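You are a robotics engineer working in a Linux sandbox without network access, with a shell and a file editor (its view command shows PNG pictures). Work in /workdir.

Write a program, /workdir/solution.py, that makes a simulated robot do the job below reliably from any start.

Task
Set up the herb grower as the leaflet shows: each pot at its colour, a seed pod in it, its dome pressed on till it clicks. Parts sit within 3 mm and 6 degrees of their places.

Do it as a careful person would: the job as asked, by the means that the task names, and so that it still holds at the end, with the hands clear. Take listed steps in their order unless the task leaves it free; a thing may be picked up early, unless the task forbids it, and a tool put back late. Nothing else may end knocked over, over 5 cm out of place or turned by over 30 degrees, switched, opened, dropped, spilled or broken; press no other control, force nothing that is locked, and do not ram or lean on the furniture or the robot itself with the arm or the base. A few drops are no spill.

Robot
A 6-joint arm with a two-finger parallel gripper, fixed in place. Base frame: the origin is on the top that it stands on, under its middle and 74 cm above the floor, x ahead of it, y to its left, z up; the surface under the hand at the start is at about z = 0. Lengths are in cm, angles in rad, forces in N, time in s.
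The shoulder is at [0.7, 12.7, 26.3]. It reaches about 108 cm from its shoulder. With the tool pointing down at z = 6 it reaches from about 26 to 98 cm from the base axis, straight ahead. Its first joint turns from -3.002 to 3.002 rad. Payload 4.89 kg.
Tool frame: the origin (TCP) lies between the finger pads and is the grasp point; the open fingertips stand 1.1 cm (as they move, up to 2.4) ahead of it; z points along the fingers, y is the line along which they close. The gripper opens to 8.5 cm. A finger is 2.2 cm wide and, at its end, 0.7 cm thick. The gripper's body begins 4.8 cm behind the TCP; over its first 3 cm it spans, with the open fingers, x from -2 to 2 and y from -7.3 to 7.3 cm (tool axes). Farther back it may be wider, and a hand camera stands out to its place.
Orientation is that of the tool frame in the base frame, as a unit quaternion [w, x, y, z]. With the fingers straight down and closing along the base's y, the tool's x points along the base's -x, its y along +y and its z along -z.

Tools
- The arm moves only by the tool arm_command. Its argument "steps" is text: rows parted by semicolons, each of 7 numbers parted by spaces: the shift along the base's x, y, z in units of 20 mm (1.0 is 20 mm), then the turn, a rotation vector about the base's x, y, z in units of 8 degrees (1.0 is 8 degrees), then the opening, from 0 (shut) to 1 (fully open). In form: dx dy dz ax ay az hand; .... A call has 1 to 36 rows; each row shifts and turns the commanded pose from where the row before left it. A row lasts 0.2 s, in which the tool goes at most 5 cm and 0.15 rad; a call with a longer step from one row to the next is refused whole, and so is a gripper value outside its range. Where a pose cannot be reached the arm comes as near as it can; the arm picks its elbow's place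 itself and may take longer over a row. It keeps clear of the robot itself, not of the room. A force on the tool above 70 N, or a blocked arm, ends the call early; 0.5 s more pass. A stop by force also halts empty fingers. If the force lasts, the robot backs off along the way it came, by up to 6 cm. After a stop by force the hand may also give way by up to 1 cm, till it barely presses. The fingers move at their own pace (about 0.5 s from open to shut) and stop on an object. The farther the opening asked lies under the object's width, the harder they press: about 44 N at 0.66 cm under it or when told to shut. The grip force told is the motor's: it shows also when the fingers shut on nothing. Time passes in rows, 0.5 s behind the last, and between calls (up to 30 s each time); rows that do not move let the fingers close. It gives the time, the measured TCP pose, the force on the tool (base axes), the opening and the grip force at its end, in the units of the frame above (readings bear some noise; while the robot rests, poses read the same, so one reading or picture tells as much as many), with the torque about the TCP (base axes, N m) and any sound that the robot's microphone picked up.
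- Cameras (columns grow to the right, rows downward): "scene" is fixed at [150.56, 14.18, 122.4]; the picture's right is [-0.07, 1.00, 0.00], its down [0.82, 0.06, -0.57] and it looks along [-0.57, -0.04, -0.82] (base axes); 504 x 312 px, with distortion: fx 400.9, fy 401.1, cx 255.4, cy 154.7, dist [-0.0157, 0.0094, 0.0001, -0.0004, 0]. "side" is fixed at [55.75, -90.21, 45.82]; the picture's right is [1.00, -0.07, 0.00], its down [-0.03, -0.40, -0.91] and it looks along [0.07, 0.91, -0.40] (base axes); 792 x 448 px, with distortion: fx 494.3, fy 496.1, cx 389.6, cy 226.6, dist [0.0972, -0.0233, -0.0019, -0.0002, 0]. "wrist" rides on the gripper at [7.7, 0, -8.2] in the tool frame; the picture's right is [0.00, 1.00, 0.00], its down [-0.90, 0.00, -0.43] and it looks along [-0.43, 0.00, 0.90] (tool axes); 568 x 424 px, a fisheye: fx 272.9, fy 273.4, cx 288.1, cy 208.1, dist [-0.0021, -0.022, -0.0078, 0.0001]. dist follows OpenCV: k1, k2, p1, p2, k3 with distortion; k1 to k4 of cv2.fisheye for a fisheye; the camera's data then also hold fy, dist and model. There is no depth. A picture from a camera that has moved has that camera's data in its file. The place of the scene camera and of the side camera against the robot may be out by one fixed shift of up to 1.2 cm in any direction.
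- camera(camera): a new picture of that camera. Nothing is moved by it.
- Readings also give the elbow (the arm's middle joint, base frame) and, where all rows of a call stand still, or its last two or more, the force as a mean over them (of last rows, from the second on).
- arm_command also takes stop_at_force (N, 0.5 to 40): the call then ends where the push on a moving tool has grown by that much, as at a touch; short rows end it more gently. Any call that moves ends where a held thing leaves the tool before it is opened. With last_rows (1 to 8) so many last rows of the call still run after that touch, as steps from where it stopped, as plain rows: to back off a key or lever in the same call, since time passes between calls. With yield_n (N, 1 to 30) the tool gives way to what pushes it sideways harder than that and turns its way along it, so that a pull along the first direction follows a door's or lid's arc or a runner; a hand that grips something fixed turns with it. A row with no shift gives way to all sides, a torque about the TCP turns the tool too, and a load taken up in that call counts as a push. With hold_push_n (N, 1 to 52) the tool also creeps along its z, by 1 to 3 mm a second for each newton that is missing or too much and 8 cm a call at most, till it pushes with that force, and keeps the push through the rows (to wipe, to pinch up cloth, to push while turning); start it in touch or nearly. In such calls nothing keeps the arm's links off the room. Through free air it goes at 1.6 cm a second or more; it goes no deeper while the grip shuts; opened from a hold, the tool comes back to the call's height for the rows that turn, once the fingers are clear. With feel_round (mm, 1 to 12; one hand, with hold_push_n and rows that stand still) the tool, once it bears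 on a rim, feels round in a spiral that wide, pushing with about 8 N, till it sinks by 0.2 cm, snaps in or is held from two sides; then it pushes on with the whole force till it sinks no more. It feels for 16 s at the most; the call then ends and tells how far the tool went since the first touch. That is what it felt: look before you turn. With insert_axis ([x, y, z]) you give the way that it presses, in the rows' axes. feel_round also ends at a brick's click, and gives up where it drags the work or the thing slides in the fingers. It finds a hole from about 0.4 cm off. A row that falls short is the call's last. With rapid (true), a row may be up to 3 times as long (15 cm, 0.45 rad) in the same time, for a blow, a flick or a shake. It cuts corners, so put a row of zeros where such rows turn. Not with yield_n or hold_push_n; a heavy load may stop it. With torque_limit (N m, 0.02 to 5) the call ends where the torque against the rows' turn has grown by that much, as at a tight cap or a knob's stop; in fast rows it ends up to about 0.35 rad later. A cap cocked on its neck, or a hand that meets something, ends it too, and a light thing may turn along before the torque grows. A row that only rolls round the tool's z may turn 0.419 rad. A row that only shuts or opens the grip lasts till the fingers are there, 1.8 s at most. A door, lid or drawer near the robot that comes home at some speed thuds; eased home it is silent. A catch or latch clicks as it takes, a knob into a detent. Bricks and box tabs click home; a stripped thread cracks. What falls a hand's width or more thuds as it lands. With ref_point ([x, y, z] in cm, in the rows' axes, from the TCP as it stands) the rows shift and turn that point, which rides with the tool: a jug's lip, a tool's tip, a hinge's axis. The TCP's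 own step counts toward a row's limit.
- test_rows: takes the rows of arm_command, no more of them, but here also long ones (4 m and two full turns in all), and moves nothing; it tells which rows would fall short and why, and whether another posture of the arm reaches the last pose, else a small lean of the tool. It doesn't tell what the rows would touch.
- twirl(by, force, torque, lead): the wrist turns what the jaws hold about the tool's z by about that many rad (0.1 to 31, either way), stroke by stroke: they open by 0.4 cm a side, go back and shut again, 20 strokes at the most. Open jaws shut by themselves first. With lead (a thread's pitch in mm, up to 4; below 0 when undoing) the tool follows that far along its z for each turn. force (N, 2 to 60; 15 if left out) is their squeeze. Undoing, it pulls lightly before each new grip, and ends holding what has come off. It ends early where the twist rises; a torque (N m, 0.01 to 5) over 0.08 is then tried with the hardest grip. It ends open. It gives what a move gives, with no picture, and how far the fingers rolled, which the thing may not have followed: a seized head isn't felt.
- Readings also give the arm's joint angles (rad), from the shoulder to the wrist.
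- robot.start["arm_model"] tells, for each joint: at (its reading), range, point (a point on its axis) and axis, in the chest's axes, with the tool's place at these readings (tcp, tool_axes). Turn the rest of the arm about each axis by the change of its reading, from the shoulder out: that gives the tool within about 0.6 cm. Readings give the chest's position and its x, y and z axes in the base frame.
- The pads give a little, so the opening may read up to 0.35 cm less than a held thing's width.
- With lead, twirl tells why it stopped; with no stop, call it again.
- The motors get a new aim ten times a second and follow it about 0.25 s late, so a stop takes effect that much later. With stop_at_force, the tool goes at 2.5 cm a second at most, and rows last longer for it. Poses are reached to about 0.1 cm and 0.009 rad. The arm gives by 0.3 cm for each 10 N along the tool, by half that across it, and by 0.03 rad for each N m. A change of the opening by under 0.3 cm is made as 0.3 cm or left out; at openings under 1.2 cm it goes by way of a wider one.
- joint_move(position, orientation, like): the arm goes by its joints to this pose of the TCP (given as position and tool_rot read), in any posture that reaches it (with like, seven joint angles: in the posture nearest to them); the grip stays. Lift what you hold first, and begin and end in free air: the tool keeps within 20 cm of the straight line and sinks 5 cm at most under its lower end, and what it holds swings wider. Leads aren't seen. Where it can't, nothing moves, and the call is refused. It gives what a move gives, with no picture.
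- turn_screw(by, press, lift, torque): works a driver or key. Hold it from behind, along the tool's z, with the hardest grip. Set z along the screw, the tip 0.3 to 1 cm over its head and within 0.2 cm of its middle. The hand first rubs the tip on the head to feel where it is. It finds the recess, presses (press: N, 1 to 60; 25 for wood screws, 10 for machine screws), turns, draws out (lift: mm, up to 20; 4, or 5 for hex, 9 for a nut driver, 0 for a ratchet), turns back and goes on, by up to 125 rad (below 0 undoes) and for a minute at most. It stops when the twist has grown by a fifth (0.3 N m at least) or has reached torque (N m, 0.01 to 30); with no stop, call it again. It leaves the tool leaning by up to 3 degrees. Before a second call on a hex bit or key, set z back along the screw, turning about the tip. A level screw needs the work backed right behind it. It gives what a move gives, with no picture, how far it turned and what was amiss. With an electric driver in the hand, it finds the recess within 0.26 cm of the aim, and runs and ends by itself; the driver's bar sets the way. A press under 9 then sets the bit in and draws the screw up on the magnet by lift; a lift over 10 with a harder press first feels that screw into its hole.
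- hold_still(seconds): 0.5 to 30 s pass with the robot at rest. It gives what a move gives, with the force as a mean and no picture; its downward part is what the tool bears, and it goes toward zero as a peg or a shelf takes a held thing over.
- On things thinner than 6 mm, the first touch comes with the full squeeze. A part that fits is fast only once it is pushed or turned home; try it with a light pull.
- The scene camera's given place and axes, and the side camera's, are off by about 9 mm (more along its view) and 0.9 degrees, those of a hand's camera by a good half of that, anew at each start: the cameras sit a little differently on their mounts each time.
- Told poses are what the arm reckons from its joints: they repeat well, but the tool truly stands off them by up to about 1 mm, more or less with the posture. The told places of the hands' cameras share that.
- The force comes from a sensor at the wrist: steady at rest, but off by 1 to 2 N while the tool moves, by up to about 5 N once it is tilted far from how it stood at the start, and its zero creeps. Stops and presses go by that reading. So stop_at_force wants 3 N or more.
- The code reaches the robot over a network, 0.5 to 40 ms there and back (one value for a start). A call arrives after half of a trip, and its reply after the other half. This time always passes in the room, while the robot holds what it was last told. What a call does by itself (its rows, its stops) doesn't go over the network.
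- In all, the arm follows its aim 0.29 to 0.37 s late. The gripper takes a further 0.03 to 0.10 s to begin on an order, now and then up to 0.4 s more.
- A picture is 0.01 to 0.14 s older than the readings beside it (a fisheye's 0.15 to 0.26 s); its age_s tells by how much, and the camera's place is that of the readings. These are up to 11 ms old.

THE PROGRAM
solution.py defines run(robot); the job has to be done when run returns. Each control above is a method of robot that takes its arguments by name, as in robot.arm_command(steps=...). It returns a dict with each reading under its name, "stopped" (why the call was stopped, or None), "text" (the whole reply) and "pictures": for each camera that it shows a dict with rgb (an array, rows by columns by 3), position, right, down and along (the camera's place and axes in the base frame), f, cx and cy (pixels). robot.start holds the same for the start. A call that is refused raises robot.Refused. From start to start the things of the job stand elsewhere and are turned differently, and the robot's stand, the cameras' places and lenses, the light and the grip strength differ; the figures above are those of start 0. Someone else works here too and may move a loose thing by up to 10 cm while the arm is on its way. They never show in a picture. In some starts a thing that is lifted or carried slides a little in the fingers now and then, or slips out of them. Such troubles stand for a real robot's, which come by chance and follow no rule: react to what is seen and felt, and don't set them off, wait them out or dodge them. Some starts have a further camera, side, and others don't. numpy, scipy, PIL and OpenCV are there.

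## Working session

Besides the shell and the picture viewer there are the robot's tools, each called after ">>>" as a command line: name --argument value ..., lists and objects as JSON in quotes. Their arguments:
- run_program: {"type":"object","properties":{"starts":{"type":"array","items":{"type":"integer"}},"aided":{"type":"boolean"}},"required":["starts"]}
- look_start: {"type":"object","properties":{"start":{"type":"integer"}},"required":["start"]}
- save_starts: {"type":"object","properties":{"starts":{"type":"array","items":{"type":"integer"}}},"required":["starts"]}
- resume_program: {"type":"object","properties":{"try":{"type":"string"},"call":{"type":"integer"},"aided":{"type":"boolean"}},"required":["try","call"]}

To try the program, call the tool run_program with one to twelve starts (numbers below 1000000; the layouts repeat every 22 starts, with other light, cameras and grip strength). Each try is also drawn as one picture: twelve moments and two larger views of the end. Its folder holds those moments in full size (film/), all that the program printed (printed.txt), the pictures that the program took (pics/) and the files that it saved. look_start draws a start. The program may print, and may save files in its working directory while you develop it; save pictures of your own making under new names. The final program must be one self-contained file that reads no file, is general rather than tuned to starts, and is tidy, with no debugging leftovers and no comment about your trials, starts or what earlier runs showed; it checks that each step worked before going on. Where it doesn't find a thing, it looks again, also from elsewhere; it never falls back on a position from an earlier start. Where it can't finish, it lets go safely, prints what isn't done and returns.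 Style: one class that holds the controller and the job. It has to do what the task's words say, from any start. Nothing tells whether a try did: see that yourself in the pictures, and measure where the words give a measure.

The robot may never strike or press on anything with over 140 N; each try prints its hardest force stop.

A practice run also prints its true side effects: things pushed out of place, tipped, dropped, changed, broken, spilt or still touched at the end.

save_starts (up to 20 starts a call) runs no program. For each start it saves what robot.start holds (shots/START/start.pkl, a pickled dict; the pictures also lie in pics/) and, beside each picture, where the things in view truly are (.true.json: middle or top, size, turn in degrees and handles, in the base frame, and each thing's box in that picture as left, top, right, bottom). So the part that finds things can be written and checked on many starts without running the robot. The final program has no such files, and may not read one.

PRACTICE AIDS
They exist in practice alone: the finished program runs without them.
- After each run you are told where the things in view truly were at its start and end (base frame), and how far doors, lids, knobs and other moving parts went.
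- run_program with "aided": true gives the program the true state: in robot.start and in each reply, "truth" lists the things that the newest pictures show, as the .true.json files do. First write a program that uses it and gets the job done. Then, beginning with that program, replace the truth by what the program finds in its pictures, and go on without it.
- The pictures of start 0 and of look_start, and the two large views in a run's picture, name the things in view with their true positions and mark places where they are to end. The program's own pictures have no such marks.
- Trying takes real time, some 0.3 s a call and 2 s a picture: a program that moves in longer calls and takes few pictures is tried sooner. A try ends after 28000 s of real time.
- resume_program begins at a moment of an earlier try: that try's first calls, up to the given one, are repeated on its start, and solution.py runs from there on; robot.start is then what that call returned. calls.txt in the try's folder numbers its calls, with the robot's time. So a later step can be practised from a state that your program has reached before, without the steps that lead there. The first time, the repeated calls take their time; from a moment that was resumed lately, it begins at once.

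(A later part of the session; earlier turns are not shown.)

```bash
cd /workdir && cat src/c_camera.py src/d_finding.py
```

```text
# ---------------------------------------------------------------- pictures

def project(view, local):
    """Pixels of points given in the camera's axes."""
    k = view.dist
    radius = np.hypot(local[..., 0], local[..., 1]) + 1e-9
    angle = np.minimum(np.arctan2(radius, local[..., 2]), 1.4)
    square = angle * angle
    scale = angle * (1 + square * (k[0] + square * (k[1] + square * (k[2] + square * k[3])))) / radius
    return local[..., :2] * scale[..., None] * view.focal + view.centre


def pixels(view, points):
    return project(view, apply(inverse(view.eye), points))


def rays(view, pixel):
    """Directions in the base frame through these pixels."""
    flat = (np.asarray(pixel, float) - view.centre) / view.focal
    bent = np.linalg.norm(flat, axis=-1, keepdims=True) + 1e-9
    angles = np.linspace(0, 1.25, 200)
    table = project(view, np.column_stack([np.sin(angles), 0 * angles, np.cos(angles)]))[:, 0]
    angle = np.interp(bent, (table - view.centre[0]) / view.focal[0], angles)
    return np.concatenate([flat / bent * np.sin(angle), np.cos(angle)], -1) @ view.eye[:3, :3].T


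def sample(image, pixel):
    pixel = np.asarray(pixel, np.float32)
    flat = pixel.reshape(-1, 2)
    padded = np.zeros((len(flat) // 1024 + 1, 1024, 2), np.float32)
    padded.reshape(-1, 2)[:len(flat)] = flat
    values = cv2.remap(image, padded, None, cv2.INTER_LINEAR)
    return values.reshape(-1, *image.shape[2:])[:len(flat)].reshape(pixel.shape[:-1] + image.shape[2:])


def free_area(view, margin):
    """The part of the picture that neither the fingers nor the rim of the lens cover."""
    height, width = view.rgb.shape[:2]
    mask = np.zeros((height, width), np.uint8)
    cv2.circle(mask, tuple(int(c) for c in view.centre), int(view.focal[0] * 1.0), 1, -1)
    half, tip = view.gap / 2, fingertip(view.gap)
    pieces = [[(1.1, half, tip), (1.1, half + 0.7, tip), (1.1, half, tip - 3.8), (1.1, half + 0.7, tip - 3.8)],
              [(0.8, half, tip - 0.8), (0.8, half + 1.3, tip - 0.8), (0.8, half, tip - 4), (0.8, half + 1.6, tip - 4)],
              [(1.9, half + 0.1, tip - 4), (1.9, half + 1.5, tip - 4), (1.9, 0.4, -7.5), (1.9, 2.5, -7.5)],
              [(1.4, half + 0.5, tip - 4.2), (1.4, half + 3.2, tip - 4.2), (1.4, 7.4, -7.5), (1.4, 2, -7.5)]]
    for piece in pieces:
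        for side in (-1, 1):
            corners = np.array(piece) * (1, side, 1)
            outline = pixels(view, apply(view.tool, np.vstack([corners, corners * (-1, 1, 1)])))
            cv2.fillConvexPoly(mask, cv2.convexHull(np.round(outline).astype(np.int32)), 0)
    mask[:1], mask[-14:], mask[:, :1], mask[:, -1:] = 0, 0, 0, 0
    return cv2.erode(mask, np.ones((2 * margin + 1, 2 * margin + 1), np.uint8)).astype(np.float32)


def told_pose(picture):
    rotation = Rotation.from_matrix(np.column_stack([picture["right"], picture["down"], picture["along"]]))
    return pose(picture["position"], rotation.as_matrix())


def make_view(picture, tool, gap, mount):
    """A picture of the hand camera with all that is needed to measure in it."""
    told = told_pose(picture)
    view = Record(rgb=np.ascontiguousarray(picture["rgb"]), told=told, eye=told @ mount, tool=tool, gap=gap,
                  focal=np.array([picture["f"], picture["fy"]]), centre=np.array([picture["cx"], picture["cy"]]),
                  dist=np.asarray(picture["dist"], float))
    view.smooth = cv2.GaussianBlur(view.rgb.astype(np.float32), (0, 0), 0.7)
    view.slopes = [cv2.Scharr(view.smooth, cv2.CV_32F, 1 - k, k) / 32 for k in range(2)]
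    view.free = free_area(view, 3)
    return view


# ---------------------------------------------------------------- fitting shapes to the edges in pictures

SIGHT_STEPS = np.array([0.12, 0.25, 0.4, 0.6, 0.85, 1.15, 1.5, 2, 2.6, 3.3, 4, 4.8, 5.6, 6.5, 7.5, 8.5, 10, 12])


def hidden_by(shape, frame, points, eye, depth):
    """Which of these points (base frame) the shape hides from the eye."""
    back = inverse(frame)
    points, eye = apply(back, points), apply(back, eye)
    sight = points[:, None] + unit(eye - points)[:, None] * SIGHT_STEPS[:, None]
    return shape.field(sight).min(1) < -depth


def visible_edges(view, shape, frame, others=()):
    """Edge samples (in the shape's axes) that this view can show."""
    eye = view.eye[:3, 3]
    edges = shape.edges(apply(inverse(frame), eye))
    edges = edges[~hidden_by(shape, frame, apply(frame, edges[:, :3]), eye, 0.025)]
    points = apply(frame, edges[:, :3])
    steep = np.abs(np.sum(unit(points - eye) * (edges[:, 3:] @ frame[:3, :3].T), 1)) > 0.97
    shown = (sample(view.free, pixels(view, points)) > 0.99) & ~steep
    for other in others:
        if np.linalg.norm(other.pose[:3, 3] - frame[:3, 3]) < other.shape.reach + shape.reach + 5:
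            shown &= ~hidden_by(other.shape, other.pose, points, eye, 0.025)
    return edges[shown]


def outline_pixels(view, frame, edges):
    """Pixels of edge samples and the edges' normals in the picture."""
    local = inverse(view.eye) @ frame
    pixel = project(view, apply(local, edges[:, :3]))
    tangent = unit(project(view, apply(local, edges[:, :3] + 0.01 * edges[:, 3:])) - pixel)
    return pixel, tangent[:, ::-1] * (1, -1)


def edge_strength(view, pixel, normal):
    """How strong an edge with this normal is at these pixels."""
    slope_x, slope_y = sample(view.slopes[0], pixel), sample(view.slopes[1], pixel)
    across = slope_x * normal[..., :1] + slope_y * normal[..., 1:]
    along = slope_y * normal[..., :1] - slope_x * normal[..., 1:]
    return np.linalg.norm(across, axis=-1), np.linalg.norm(along, axis=-1)


def find_edges(view, pixel, normal, spread):
    """For each sample the offset along its normal to the likeliest edge, and that edge's weight."""
    offsets = np.arange(-int(4 * spread + 3), int(4 * spread + 3) + 1) * 0.5
    across, along = edge_strength(view, pixel[:, None] + normal[:, None] * offsets[:, None], normal[:, None])
    before, middle, after = across[:, :-2], across[:, 1:-1], across[:, 2:]
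    clear = np.maximum(middle - 1.5 * along[:, 1:-1], 0) * ((middle > before) & (middle >= after))
    weight = clear ** 2 / (clear ** 2 + 4.0 ** 2)
    merit = weight * (clear + 1) ** 0.25 * np.exp(-0.5 * (offsets[1:-1] / (1.3 * spread)) ** 2)
    best = np.arange(len(pixel)), merit.argmax(1)
    bend = before[best] - 2 * middle[best] + after[best]
    fine = np.clip(0.25 * (before[best] - after[best]) / np.minimum(bend, -1e-6), -0.25, 0.25)
    return offsets[1:-1][best[1]] + fine, weight[best]


def best_shift(view, pixel, normal, spread):
    """The shift in the picture that lays a whole outline best on the edges there."""
    every = len(pixel) // 250 + 1
    shifts = grid(*[np.linspace(-2 * spread, 2 * spread, 21)] * 2)
    across, along = edge_strength(view, pixel[::every] + shifts[:, None], normal[::every])
    clear = np.maximum(across - along, 0)
    return shifts[np.argmax(np.mean(clear / (clear + 6), 1) * np.exp(-np.sum(shifts ** 2, 1) / (6 * spread) ** 2))]


def edge_terms(view, frame, edges, spread):
    """Offsets to the edges found, their weights, and how they change with the pose and with the camera's mount."""
    pixel, normal = outline_pixels(view, frame, edges)
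    if spread > 3:
        offset, weight = normal @ best_shift(view, pixel, normal, spread), np.ones(len(pixel))
    else:
        offset, weight = find_edges(view, pixel, normal, spread)
        weight = weight / (1 + (offset / (0.7 * spread)) ** 2) ** 2
    points = apply(frame, edges[:, :3])
    local = apply(inverse(view.eye), points)
    slope = np.column_stack([np.sum((project(view, local + 0.01 * axis) - pixel) * normal, 1) / 0.01
                             for axis in np.eye(3)])
    pull = slope @ view.eye[:3, :3].T
    by_pose = np.hstack([pull, np.cross(points - frame[:3, 3], pull)])
    by_mount = np.hstack([-slope, np.cross(slope, local)])
    return offset, weight, by_pose, by_mount


def nudged(frame, step):
    return pose(frame[:3, 3] + step[:3], turn(step[3:]) @ frame[:3, :3])


def fit(shape, guess, views, slack, spreads=(4, 2.5, 1.5, 1, 0.8), others=()):
    """Fit a shape's pose to the views; slack is how far (shift x, y, z, turn x, y, z) the guess may be off."""
    stiffness = np.diag(1 / np.square(slack)) if np.ndim(slack) == 1 else slack
    frame = guess
    for spread in spreads:
        seen = [(view, visible_edges(view, shape, frame, others)) for view in views]
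        for _ in range(2):
            error = np.concatenate([frame[:3, 3] - guess[:3, 3], turn_vector(frame[:3, :3] @ guess[:3, :3].T)])
            matrix, vector = stiffness.copy(), -stiffness @ error
            for view, edges in seen:
                if len(edges):
                    offset, weight, by_pose, _ = edge_terms(view, frame, edges, spread)
                    weighted = by_pose.T * weight / (2 * spread) ** 2
                    matrix, vector = matrix + weighted @ by_pose, vector + weighted @ offset
            frame = nudged(frame, np.linalg.solve(matrix, vector))
    return Record(pose=frame, score=agreement(shape, frame, views, others))


def best_fit(shape, guesses, views, slack, spreads=(4, 2.5, 1.5, 1, 0.8), others=()):
    """The best of the fits from several guesses, each given with the lead in score that it needs to be believed."""
    matches = [(fit(shape, guess, views, slack, spreads, others), doubt) for guess, doubt in guesses]
    return max(matches, key=lambda entry: entry[0].score - entry[1])[0]


def agreement(shape, frame, views, others=()):
    """The share of a shape's edges that the views confirm."""
    total, count = 0.0, 0
    for view in views:
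        edges = visible_edges(view, shape, frame, others)
        if len(edges):
            offset, weight = find_edges(view, *outline_pixels(view, frame, edges), 0.8)
            total, count = total + np.sum(weight * np.exp(-0.5 * (offset / 0.9) ** 2)), count + len(edges)
    return total / (count + 5)



# ---------------------------------------------------------------- finding things

CELL = 0.4
WORKSPACE = ((8, 120), (-70, 70))


def tints(colours):
    logs = np.log(np.asarray(colours, np.float32) + 8)
    return np.stack([logs[..., 0] - logs[..., 1], logs[..., 2] - logs[..., 1], logs.mean(-1)], -1)


def likeness(item, tint):
    return np.exp(-0.5 * np.sum(np.square((tint - item.tint) / item.tolerance), -1))


def table_tint(views):
    points = grid(np.arange(25, 80.0), np.arange(-25, 25.0), [0])
    seen = [(view, pixels(view, points)) for view in views]
    return np.median(np.vstack([tints(sample(view.smooth, at)[sample(view.free, at) > 0.99]) for view, at in seen]), 0)


def from_above(views, level, region, taken):
    """The views laid over each other on a level plane: each one's weight and tints, and their mean edge directions.
    Left out is what the things already taken stand on or hide."""
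    xs, ys = (np.arange(*span, CELL) for span in region)
    points = grid(xs, ys, [level]).reshape(len(xs), len(ys), 3).astype(np.float32)
    vacant, tall = np.ones(points.shape[:2], bool), []
    for other in taken:
        near = np.linalg.norm(points - other.pose[:3, 3], axis=-1) < other.shape.reach + 5
        heights = apply(other.pose, other.shape.skin)[:, 2]
        for z in np.percentile(heights, (5, 60)):
            vacant[near] &= other.shape.field(apply(inverse(other.pose), points[near] * (1, 1, 0) + z * Z)) > 0.8
        tall += [(other, heights.max())] * int(heights.max() > 15)
    layers, edges, total = [], 0, 0
    for view in views:
        at, sight = pixels(view, points), view.eye[:3, 3] - points
        length = np.linalg.norm(sight, axis=-1)
        weight = vacant * (sample(view.free, at) > 0.99) * (sight[..., 2] / length) ** 4 * np.minimum(40 / length, 1.5) ** 2
        for other, top in tall:
            rising = sight[::4, ::4] / sight[::4, ::4, 2:]
            gaps = [other.shape.field(apply(inverse(other.pose), points[::4, ::4] + rising * (z - level)))
                    for z in np.linspace(0.5, top, 10)]
            weight *= cv2.resize(np.min(gaps, 0), weight.shape[::-1]) > 2.5
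        image = sample(view.smooth, at)
        along_x, along_y = (cv2.Scharr(image, cv2.CV_32F, k, 1 - k) / 32 for k in range(2))
        doubled = np.sum((along_x + 1j * along_y) ** 2, -1)
        edges, total = edges + weight * doubled / (np.abs(doubled) + 9.0 ** 2), total + weight
        layers.append((weight, tints(image)))
    total = np.maximum(total, 0.25)
    return Record(points=points, edges=edges / total, layers=[(weight / total, tint) for weight, tint in layers])


def stencils(rest, yaw):
    """What a resting thing looks like from above: its edge directions and its area, about its middle."""
    frame = pose(rotation=turn(Z * yaw)) @ rest.pose
    edges = rest.shape.edges(apply(inverse(frame), 60 * Z))
    points, tangents = apply(frame, edges[:, :3]), edges[:, 3:] @ frame[:3, :3].T
    keep = (np.abs(points[:, 2] - rest.level) < 1.5) & (np.abs(tangents[:, 2]) < 0.5)
    middle = points[:, :2].mean(0)
    half = int(np.abs(points[:, :2] - middle).max() / CELL) + 2
    lines = np.zeros((2 * half + 1,) * 2, complex)
    cells = np.round((points[keep, :2] - middle) / CELL).astype(int) + half
    np.add.at(lines, tuple(cells.T), -(tangents[keep, 0] + 1j * tangents[keep, 1]) ** 2 / keep.sum())
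    steps = np.arange(-half, half + 1) * CELL
    inside = rest.shape.field(apply(inverse(frame), grid(steps + middle[0], steps + middle[1], [0.5, rest.level - 0.3])))
    area = (inside.reshape(*lines.shape, 2).min(-1) < 0.05).astype(float)
    return shifted(frame, -np.append(middle, 0)), lines, area / area.sum()


def guesses(item, rest, views, table, region, taken, count):
    """The likeliest poses of a thing that rests in this way, away from the things already taken."""
    found = []
    for floor in rest.floors:
        plan = from_above(views, floor + rest.level, region, taken)
        colour = sum(weight * likeness(item, tint - table) for weight, tint in plan.layers)
        maps = [np.float32(part) for part in (plan.edges.real, plan.edges.imag, colour)]
        best, frames = np.zeros(colour.shape), np.zeros(colour.shape + (4, 4))
        for yaw in np.linspace(0, rest.period, int(rest.period * rest.shape.reach / 1.1) + 1, endpoint=False):
            frame, lines, area = stencils(rest, yaw)
            real, imaginary, paint = (cv2.filter2D(part, -1, stencil, borderType=cv2.BORDER_CONSTANT)
                                      for part, stencil in zip(maps, (lines.real, lines.imag, area)))
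            merit = np.maximum(real + imaginary + 0.1, 0) * (paint + 0.05)
            better = merit > best
            best[better], frames[better] = merit[better], frame
        for cell in zip(*np.nonzero((best == cv2.dilate(best, np.ones((7, 7)))) & (best > 0.02))):
            found.append((best[cell], shifted(frames[cell], plan.points[cell] * (1, 1, 0) + floor * Z)))
    return sorted(found, key=lambda entry: -entry[0])[:count]


def thing(item, frame, shape=None, score=1.0):
    return Record(kind=item, shape=shape or item.shape, pose=frame, score=score)


def obstacle(name, shape, frame, margin):
    return thing(Record(name=name, shape=shape, margin=margin), frame)


def without(items, unwanted):
    return [item for item in items if not any(item is other for other in unwanted)]


def best_views(views, point, count):
    """The views that show this point nearest and most squarely."""
    def worth(view):
        sight = point - view.eye[:3, 3]
        return (sample(view.free, pixels(view, point[None]))[0] > 0.99) * np.dot(unit(sight), view.eye[:3, 2]) / np.dot(sight, sight)
    return [view for view in sorted(views, key=worth, reverse=True)[:count] if worth(view) > 0]


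def find(item, views, table, region, taken, count=1):
    """The best matches for a kind of thing in the views, best first; score tells how well edges and colour agree."""
    matches, found = [], []
    for rest in item.rests:
        for merit, guess in guesses(item, rest, views, table, region, taken, count + 3):
            near = best_views(views, centre_of(rest.shape, guess), 5)
            lean = 0.1 if rest.shape.round else 0.03
            match = fit(rest.shape, guess, near, (1, 1, 0.4, lean, lean, 0.15), (2.5, 1.8, 1.3, 0.9), taken)
            score = match.score * min(1, merit / 0.25) * (1 if rest is item.rests[0] else 0.9)
            matches.append(thing(item, match.pose, rest.shape, score))
    for match in sorted(matches, key=lambda match: -match.score):
        middle = centre_of(match.shape, match.pose)
        if all(np.linalg.norm(middle - centre_of(other.shape, other.pose)) > 2.8 for other in found):
            found.append(match)
    return found


def rest_guesses(part, eye):
    """How a part may truly lie where it was seen: as seen, flat on a floor, or aslant on a mat's edge."""
    shape, middle = part.shape, centre_of(part.shape, part.pose)
    ups = [(part.pose @ twin)[:3, :3] @ rest.pose[2, :3] for rest in part.kind.rests for twin in part.kind.twins]
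    flat, sight = swung(part.pose, middle, np.cross(max(ups, key=lambda up: up[2]), Z)), unit(middle - eye)
    lies = [(flat, floor, 0) for floor in FLOORS]
    if shape.round:
        lies += [(swung(flat, middle, (0.2 + k % 2 * 0.07) * heading(k * np.pi / 12)), 0, 0.04) for k in range(24)]
    found = [(part.pose, 0.08)]
    for frame, floor, doubt in lies:
        rise = floor - lowest(shape, frame)
        if abs(rise) < (0.75 if shape.round else 0.4):
            found.append((shifted(frame, sight * rise / sight[2]), doubt))
    return found


def heaps(views, table, taken):
    """Large coloured things that are not part of the kit, as blocks to keep clear of."""
    plan = from_above(views, 4, WORKSPACE, taken)
    gaudy = sum(weight * (np.linalg.norm((tint - table)[..., :2] - (-0.07, 0.08), axis=-1) > 0.25)
                for weight, tint in plan.layers) > 0.5
    found = []
    solid_parts = cv2.morphologyEx(np.uint8(gaudy), cv2.MORPH_OPEN, np.ones((17, 17)))
    labels = cv2.connectedComponents(np.uint8(gaudy) & cv2.dilate(solid_parts, np.ones((13, 13))))[1]
    for label in np.unique(labels[solid_parts > 0]):
        outline = cv2.convexHull(plan.points[labels == label][:, :2].copy())[:, 0]
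        middle = outline.mean(0)
        shape = solid([prism(outline - middle, 0, 11, cell=0.2)], [loop(outline - middle, z, 1) for z in (0, 11)])
        found.append(obstacle("heap", shape, pose([*middle, 0]), 0.5))
    return found


def bare_spots(views, table, outline, taken):
    """Points of the table inside an outline, and for each how far it is to anything but the bare table top."""
    plan = from_above(views, 0.4, WORKSPACE, taken)
    inside = plane_field(outline, cell=CELL)(plan.points[..., 0], plan.points[..., 1]) < 0
    wooden = sum(weight * (np.linalg.norm((tint - table)[..., :2], axis=-1) < 0.13) for weight, tint in plan.layers)
    bare = inside & (cv2.blur(wooden, (3, 3)) > 0.5)
    return plan.points * (1, 1, 0), CELL * cv2.distanceTransform(np.uint8(bare), cv2.DIST_L2, 5)


def label_tint(views, deck, x):
    """The colour of the label in front of the deck's hole at x, without its white lettering."""
    points = apply(deck.pose, grid(x + np.linspace(-2, 2, 21), LABEL_ROW + np.linspace(-0.6, 0.6, 7), [0.8]))
    seen = np.vstack([tints(sample(view.smooth, pixels(view, points))) for view in best_views(views, points.mean(0), 2)])
    return np.median(seen[seen[:, 2] <= np.median(seen[:, 2])], 0)


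def calibrate(views, things, mount):
    """How the hand camera truly sits, from things that lie level and were seen from many sides."""
    for spread in (6, 5, 4, 3.1, 2, 2, 1.5, 1.5, 1, 1, 1, 0.8, 0.8):
        size = 6 + 6 * len(things)
        matrix, vector = np.diag(1 / np.square([1, 1, 1, 0.02, 0.02, 0.02] + [1, 1, 1, 0.002, 0.002, 0.1] * len(things))), np.zeros(size)
        matrix[8, 8], vector[8] = 1e4, -1e4 * things[0].pose[2, 3]
        for k, seen in enumerate(things):
            index = np.r_[0:6, 6 + 6 * k:12 + 6 * k]
            vector[index[9:11]] = np.cross(seen.pose[:3, 2], Z)[:2] * matrix[index[9], index[9]]
            for view in views:
                edges = visible_edges(view, seen.shape, seen.pose)
                if len(edges):
                    offset, weight, by_pose, by_mount = edge_terms(view, seen.pose, edges, spread)
                    terms = np.hstack([by_mount, by_pose])
                    weighted = terms.T * weight / 4
                    matrix[np.ix_(index, index)] += weighted @ terms
                    vector[index] += weighted @ offset
        step = np.linalg.solve(matrix, vector).reshape(-1, 6)
        mount = mount @ pose(step[0, :3], turn(step[0, 3:]))
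        for seen, change in zip(things, step[1:]):
            seen.pose = nudged(seen.pose, change)
        for view in views:
            view.eye = view.told @ mount
    return mount
```

```bash
cd /workdir && cat src/e_arm.py src/f_seeing.py
```

```text
# ---------------------------------------------------------------- the controller and the job

SURVEY = ((28, 30, 0.2), (28, -15, 0.2), (28, -60, 0.2), (48, -52, 0.25), (48, -24, 0.25), (48, 4, 0.25), (48, 32, 0.25),
          (72, 30, 0.45), (72, 8, 0.45), (72, -14, 0.45))  # the camera's radius, azimuth (degrees) and pitch
SWINGS = (0, -11, 11)
PROBES = [np.zeros(3)] * 3 + [radius * heading(2.4 * k) for k, radius in enumerate(0.055 * np.sqrt(np.arange(1, 22)))]
LET_GO = 0.8  # how much wider than a part the fingers open to leave it
TRIES = 8


class Gardener:
    """Sets up the herb grower in the leaflet's order, with the hand camera as its eye."""

    def __init__(self, robot):
        self.robot = robot
        self.opening = FULL_GAP
        self.mount = np.eye(4)
        self.kinds = kit()
        self.stand = obstacle("stand", stand_shape(), pose(), 0.5)
        self.things, self.built, self.overview, self.shunned = [], [], [], []
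        self.base = self.table = self.outline = self.held = self.post_axis = None
        self.clicked = False
        self.read(robot.start)
        self.learn_arm(robot.start)

    # ------------------------------------------------------------ the arm's geometry

    def learn_arm(self, start):
        model = start["arm_model"]
        points, spins = np.array(model["point"]), np.array(model["axis"])
        side = spins[1]
        in_plane = points - np.outer(points @ side, side)
        self.shoulder = points[0] + start["chest position"]
        self.upper_arm = np.linalg.norm(in_plane[3] - in_plane[1])
        self.forearm = np.linalg.norm(in_plane[4] - in_plane[3])
        self.side_step = (points[5] - points[0]) @ side
        self.wrist_step = (points[5] - points[6]) @ spins[5]
        self.hand_length = (model["tcp"] - points[5]) @ spins[6]
        self.limits = np.delete(np.array(model["range"]), 2, 0) + (0.06, -0.06)
        self.limits[2, 0], self.limits[4], self.limits[5] = 0.2, (0.35, np.pi - 0.35), (-3, 3)
        self.camera_in_tool = inverse(self.tool) @ told_pose(start["pictures"]["wrist"])

    def joints(self, frame):
        """The joint angles for a tool pose in the elbow-up posture, or None if it is out of reach."""
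        x_axis, z_axis = frame[:3, 0], frame[:3, 2]
        wrist = frame[:3, 3] - self.hand_length * z_axis - self.shoulder
        spread = np.hypot(wrist[0], wrist[1])
        if spread < self.side_step + 4:
            return None
        pan = bearing(wrist) - np.arcsin(self.side_step / spread)
        out, side = heading(pan), heading(pan + np.pi / 2)
        slope = np.arctan2(-z_axis[2], z_axis @ out)
        link = np.sin(slope) * out + np.cos(slope) * Z
        target = wrist - self.wrist_step * link
        radius, height = target @ out, target[2]
        cosine = (radius ** 2 + height ** 2 - self.upper_arm ** 2 - self.forearm ** 2) / (
            2 * self.upper_arm * self.forearm)
        if abs(cosine) > 1:
            return None
        elbow = np.arccos(cosine)
        lift = np.arctan2(radius, height) - np.arctan2(self.forearm * np.sin(elbow),
                                                       self.upper_arm + self.forearm * cosine)
        angles = np.array([pan, lift, elbow, lift + elbow + np.pi / 2 - slope, np.arccos(np.clip(z_axis @ side, -1, 1)),
                           np.arctan2(frame[:3, 1] @ link, -x_axis @ link)])
        return angles if np.all((angles > self.limits[:, 0]) & (angles < self.limits[:, 1])) else None

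    def forward(self, angles):
        """The tool pose for these joint angles, and balls (centre, radius) that cover the forearm and the wrist."""
        pan, lift, elbow, pitch, swing, roll = angles
        out, side = heading(pan), heading(pan + np.pi / 2)
        slope = lift + elbow + np.pi / 2 - pitch
        upper, lower, link = (np.sin(a) * out + np.cos(a) * Z for a in (lift, lift + elbow, slope))
        z_axis = np.sin(swing) * np.cross(side, link) + np.cos(swing) * side
        x_axis = -np.cos(roll) * link - np.sin(roll) * np.cross(z_axis, link)
        end = self.shoulder + self.upper_arm * upper + self.forearm * lower
        bend = end + self.side_step * side
        tcp = bend + self.wrist_step * link + self.hand_length * z_axis
        centres = [end - 20 * lower, end - 10 * lower, end, (end + bend) / 2, bend, bend + self.wrist_step * link / 2]
        return (pose(tcp, np.column_stack([x_axis, np.cross(z_axis, x_axis), z_axis])),
                np.column_stack([centres, np.full(len(centres), 5.5)]))

    def clearance(self, frames, balls, but=(), floor=MAT_TOP):
        """How near the hand (these balls) and the arm come to anything at these tool poses; -inf if out of reach."""
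        postures = [self.joints(frame) for frame in frames]
        if any(angles is None for angles in postures):
            return -np.inf
        hand = np.vstack([np.column_stack([apply(frame, balls[:, :3]), balls[:, 3]]) for frame in frames])
        whole = np.vstack([hand] + [self.forward(angles)[1] for angles in postures])
        least = min(5.0, np.min(whole[:, 2] - whole[:, 3]) - floor)
        for other in [self.stand] + without(self.things, but):
            near = hand if other is self.stand else whole
            near = near[np.linalg.norm(near[:, :3] - other.pose[:3, 3], axis=1) - near[:, 3] < other.shape.reach + 5]
            if len(near):
                gaps = other.shape.field(apply(inverse(other.pose), near[:, :3])) - near[:, 3]
                least = min(least, gaps.min() - other.kind.margin)
        return least

    def strain(self, frame):
        """How awkward a tool pose is for the arm."""
        angles = self.joints(frame)
        return (angle_between(frame[:3, 2], -Z) + 0.08 * angles[5] ** 2 + 4 * max(0, 0.6 - angles[2])
                + 3 * max(0, angles[2] - 2.55) + 2 * max(0, abs(angles[4] - np.pi / 2) - 0.8))

    def carried(self):
        """Balls that cover the hand and what it holds."""
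        balls = hand_balls(max(self.gap, self.opening))
        if self.held:
            skin = apply(self.held.in_hand, self.held.shape.skin)
            balls = np.vstack([balls, np.column_stack([skin, np.full(len(skin), 0.1)])])
        return balls

    # ------------------------------------------------------------ moving

    def read(self, reply):
        w, x, y, z = reply["tool_rot"]
        self.tool = pose(reply["position"], Rotation.from_quat([x, y, z, w]).as_matrix())
        self.gap, self.squeeze = reply["finger_gap"], reply["gripper_force"]
        sounds = " ".join(words for words in reply.get("text", "").splitlines() if words.startswith("heard"))
        self.clicked = self.clicked or "snap" in sounds or "click" in sounds

    def rows(self, path, pace):
        """Rows that lead from where the tool stands through these poses; pace is the longest step on each leg."""
        rows, last = [], self.tool
        for frame, step in zip(path, np.broadcast_to(pace, len(path))):
            shift, spin = frame[:3, 3] - last[:3, 3], turn_vector(frame[:3, :3] @ last[:3, :3].T)
            count = int(max(np.linalg.norm(shift) / step, np.linalg.norm(spin) / (0.035 * step)) + 0.999) or 1
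            numbers = [*(shift / 2 / count), *(np.degrees(spin) / 8 / count), self.opening / FULL_GAP]
            rows += [" ".join(f"{number:.5f}" for number in numbers)] * count
            last = frame
        return rows

    def follow(self, path, pace=4.0, **options):
        """Pass through these poses. Returns why the move was stopped, or None."""
        rows = self.rows(path, pace)
        for first in range(0, len(rows), 36):
            reply = self.robot.arm_command(steps=";".join(rows[first:first + 36]), **options)
            self.read(reply)
            if reply["stopped"]:
                return reply["stopped"]
        return None

    def hover(self, goal):
        """Come down on a pose nearby. The arm ignores tiny steps, so each correction ends in a short stroke."""
        for _ in range(3):
            if self.follow([shifted(goal, 0.5 * Z), goal], (1.0, 0.17)):
                return
            if np.linalg.norm((self.tool - goal)[:2, 3]) < 0.03 and distance(self.tool, goal)[1] < 0.005:
                return

    def set_fingers(self, opening):
        self.opening = float(np.clip(opening, 0, FULL_GAP))
        self.follow([self.tool] * 2)

    def sweep(self, start, end):
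        """Tool poses on the way from one pose to another when all joints turn evenly."""
        first, last = self.joints(start), self.joints(end)
        if first is None or last is None:
            return [end]
        fine = [self.forward(first + part * (last - first))[0] for part in np.linspace(0, 1, 7)]
        length = max(np.max(np.array(distance(a, b)) / (3.9, 0.135)) for a, b in zip(fine, fine[1:]))
        parts = np.linspace(0, 1, int(6 * length) + 2)[1:-1]
        return [self.forward(first + part * (last - first))[0] for part in parts] + [end]

    def raised(self, frame, balls, height):
        """This pose, lifted till nothing of the hand is lower than height, and drawn in where that is out of reach."""
        bottom = np.min(apply(frame, balls[:, :3])[:, 2] - balls[:, 3])
        lifted = shifted(frame, Z * max(0, height - bottom))
        inwards = unit((self.shoulder - frame[:3, 3]) * (1, 1, 0))
        for step in (0, 2, 4, 6, 9, 12, 16, -3, -6, -10):
            if self.joints(shifted(lifted, step * inwards)) is not None:
                return shifted(lifted, step * inwards)
        return lifted

    def route(self, goal):
        """The lowest way up, across and down to the goal that keeps clear of everything, or None."""
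        balls, but = self.carried(), [self.held]
        ends = [self.clearance([end], balls, but) for end in (self.tool, goal)]
        if ends[1] == -np.inf:
            return None
        shift, spin = distance(self.tool, goal)
        if shift < 5 and spin < 0.3 and self.clearance(self.sweep(self.tool, goal), balls, but) > min(*ends, 2) - 0.3:
            return [goal]
        ways = []
        for height in range(12, 42, 3):
            top, over = self.raised(self.tool, balls, height), self.raised(goal, balls, height)
            legs = [self.sweep(self.tool, top), self.sweep(top, over), self.sweep(over, goal)]
            needs = (min(ends[0], 2) - 0.3, 2, min(ends[1], 2) - 0.3)
            lack = max(need - self.clearance(leg, balls, but) for leg, need in zip(legs, needs))
            ways.append((lack, [frame for leg in legs for frame in leg]))
            if lack <= 0:
                break
        lack, way = min(ways, key=lambda entry: entry[0])
        return way if lack < 1.2 else None

    def travel(self, goal):
        """Go to a pose through free air, and tell whether the tool got there."""
        way = self.route(goal)
        return way is not None and not self.follow(way) and distance(self.tool, goal)[0] < 1

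    # ------------------------------------------------------------ looking

    def camera_pose(self, target, direction, pitch, reach):
        """The tool pose that shows the target from this far, looking along direction and pitch away from plumb."""
        along = np.sin(pitch) * heading(direction) - np.cos(pitch) * Z
        eye = pose(target - reach * along, axes(along, heading(direction + np.pi / 2)))
        return eye @ inverse(self.camera_in_tool @ self.mount)

    def picture(self):
        self.read(self.robot.hold_still(seconds=0.5))
        return make_view(self.robot.camera(camera="wrist")["pictures"]["wrist"], self.tool, self.gap, self.mount)

    def survey(self, swing=0):
        """Pictures of the whole table from high above everything on it; swing (degrees) shifts them all."""
        if not self.held:
            self.opening = FULL_GAP
        self.follow([self.raised(self.tool, self.carried(), 35)])
        views = []
        for radius, azimuth, pitch in SURVEY:
            direction = np.radians(azimuth + swing)
            eye = self.shoulder * (1, 1, 0) + radius * heading(direction) + 44 * Z
            self.follow(self.sweep(self.tool, self.raised(self.camera_pose(eye, direction, pitch, 0), self.carried(), 28)))
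            views.append(self.picture())
        return views

    def look_at(self, point, turns, pitch, reach, count=1):
        """Pictures of a point from the first of these directions (from the radial one) that the arm can take."""
        views = []
        for spin in turns:
            for lean in (pitch, pitch + 0.25, pitch + 0.5):
                goal = self.camera_pose(point, bearing(point - self.shoulder) + spin, lean, reach)
                if len(views) < count and self.clearance([goal], self.carried(), [self.held]) > 2 and self.travel(goal):
                    views.append(self.picture())
                    break
        return views

    def known(self, name):
        return [part for part in self.things if part.kind.name == name]

    def add(self, name, views, region=WORKSPACE):
        """Look in the views for the things of a kind that are missing, and tell whether all are known now."""
        item = self.kinds[name]
        missing = item.count - len(self.known(name))
        for match in find(item, views, self.table, region, self.things, missing)[:missing] if missing else ():
            if match.score > 0.33:
                self.things.append(match)
                if name == "post":
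                    self.choose_foot(match)
        return len(self.known(name)) == item.count

    def choose_foot(self, post):
        """Of the post's two ends, the one that first lay nearer to the arm is its foot."""
        if self.post_axis is None:
            self.post_axis = centre_of(post.shape, post.pose) - self.shoulder
        if post.pose[:3, 2] @ self.post_axis < 0:
            post.pose = post.pose @ pose(POST_LENGTH * Z, turn(X * np.pi))

    def learn_camera(self):
        """Find the base and the deck, and learn from them how the hand camera truly sits."""
        for swing in SWINGS:
            self.things, views = [], self.survey(swing)
            self.table = table_tint(views)
            if self.add("base", views) and self.add("deck", views):
                self.add("leaflet", views)
                self.base = self.things[0]
                middle = apply(self.base.pose, 7 * Z)
                for turns, pitch in (((1.7, 1.3, 2.1), 0.55), ((0, 0.4, -0.4), 0.15), ((-1.7, -1.3, -2.1), 0.55)):
                    views += self.look_at(middle, turns, pitch, 32)
                self.things, self.built = self.things[:2], [self.base]
                self.mount = calibrate(views, self.things, self.mount)
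                return views
        raise RuntimeError("the base and the deck were not found")

    def take_stock(self):
        """Find everything on the table."""
        views = self.overview = self.learn_camera()
        self.add("leaflet", views)
        self.things += heaps(views, self.table, self.things)
        if not all([self.add(name, views) for name in self.kinds]):
            views = self.survey(SWINGS[1])
            for name in self.kinds:
                self.add(name, views)
        feet = np.vstack([apply(part.pose, part.shape.skin) for part in self.things])
        self.outline = cv2.convexHull(np.float32(feet[feet[:, 2] < 3, :2]))[:, 0]

    def read_labels(self):
        """The kind of pot that the label at each of the deck's holes asks for."""
        deck, = self.known("deck")
        pots = [item for item in self.kinds.values() if item.name.endswith(" pot")]
        white = self.kinds["post"].tint
        labels = [label_tint(self.overview, deck, x) - self.table for x, _ in DECK_HOLES]
        kinship = np.array([[unit((label - white)[:2]) @ unit((item.tint - white)[:2]) for item in pots] for label in labels])
        return [pots[k].name for k in linear_sum_assignment(kinship, maximize=True)[1]]

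    def search(self, name, near=None):
        """Look for a missing thing round the point where it was last, then all over the table."""
        if near is not None:
            views = self.look_at(near * (1, 1, 0), (0, 0.8, -0.8, 0.4, -0.4), 0.3, 38, count=3)
            if views and self.add(name, views, [(middle - 30, middle + 30) for middle in near[:2]]):
                return
        for swing in SWINGS:
            if self.add(name, self.survey(swing)):
                return

    def lose(self, part):
        """Forget where a part was, and look for it."""
        self.things = without(self.things, [part])
        if part.kind.name == "post":
            self.post_axis = part.pose[:3, 2]
        self.search(part.kind.name, centre_of(part.shape, part.pose))

    def track(self, part, views):
        """Measure a loose part again where it was last seen, and tell whether the newest view shows it there."""
        lean, others = 0.05 if part.shape.round else 0.008, without(self.things, [part])
        guesses = rest_guesses(part, views[-1].eye[:3, 3])
        match = best_fit(part.shape, guesses, views, (0.3, 0.3, 0.04, lean, lean, 0.05), others=others)
        if agreement(part.shape, match.pose, views[-1:], others) < 0.3:
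            return False
        part.pose = match.pose
        return True

    def move_built(self, base_pose):
        change = base_pose @ inverse(self.base.pose)
        for part in self.built:
            part.pose = change @ part.pose

    def track_base(self, view):
        """Measure the base again, with all that is built on it, and tell whether it is still there."""
        match = fit(self.base.shape, self.base.pose, [view], (0.3, 0.3, 0.01, 0.0005, 0.0005, 0.02), (3.1, 2, 1.3, 0.9),
                    without(self.things, [self.base]))
        if match.score > 0.3:
            self.move_built(match.pose)
        return match.score > 0.3

    def find_base(self):
        """Look for the base after it has been moved."""
        middle = apply(self.base.pose, 7 * Z)
        views = self.look_at(middle, (0, 0.8, -0.8, 0.4, -0.4), 0.3, 42, count=3)
        region = [(centre - 32, centre + 32) for centre in middle[:2]]
        matches = find(self.base.kind, views, self.table, region, without(self.things, self.built)) if views else []
        if matches and matches[0].score > 0.2:
            self.move_built(matches[0].pose)

    def track_held(self, view):
        """Measure how the held part sits between the fingers; it may have slid or swung in them."""
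        part = self.held
        part.pose = self.tool @ part.in_hand
        pads, across = apply(self.tool, 1.5 * Z), self.tool[:3, 1]
        guesses = [(shifted(swung(part.pose, pads, swing * across), -slide * Z), 0.17 * bool(slide or swing))
                   for slide in (0, 0.4, 0.8, 1.3) for swing in (0, -0.1, 0.1, -0.25, 0.25)]
        to_tool = self.tool[:3, :3]
        stiffness = block_diag(np.diag(1 / np.square([0.08, 0.08, 0.04])),
                               to_tool @ np.diag(1 / np.square([0.01, 0.03, 0.01])) @ to_tool.T)
        match = best_fit(part.shape, guesses, [view], stiffness, (2.5, 1.8, 1.3, 0.9), without(self.things, [part]))
        self.note("held", match, part.pose)
        if match.score > 0.33:
            part.pose, part.in_hand = match.pose, inverse(self.tool) @ match.pose

    def track_seat(self, view, step):
        """The pose of a step's seat, from the edges of its support round the seat's rim."""
        support = step.support
        shape = excerpt(support.shape, step.rim, step.extent)
        match = fit(shape, support.pose, [view], (0.07, 0.07, 0.005, 0.0005, 0.0005, 0.002), (1.5, 1, 0.8),
                    without(self.things, [support]))
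        return (match.pose if match.score > 0.3 else support.pose) @ step.place
```

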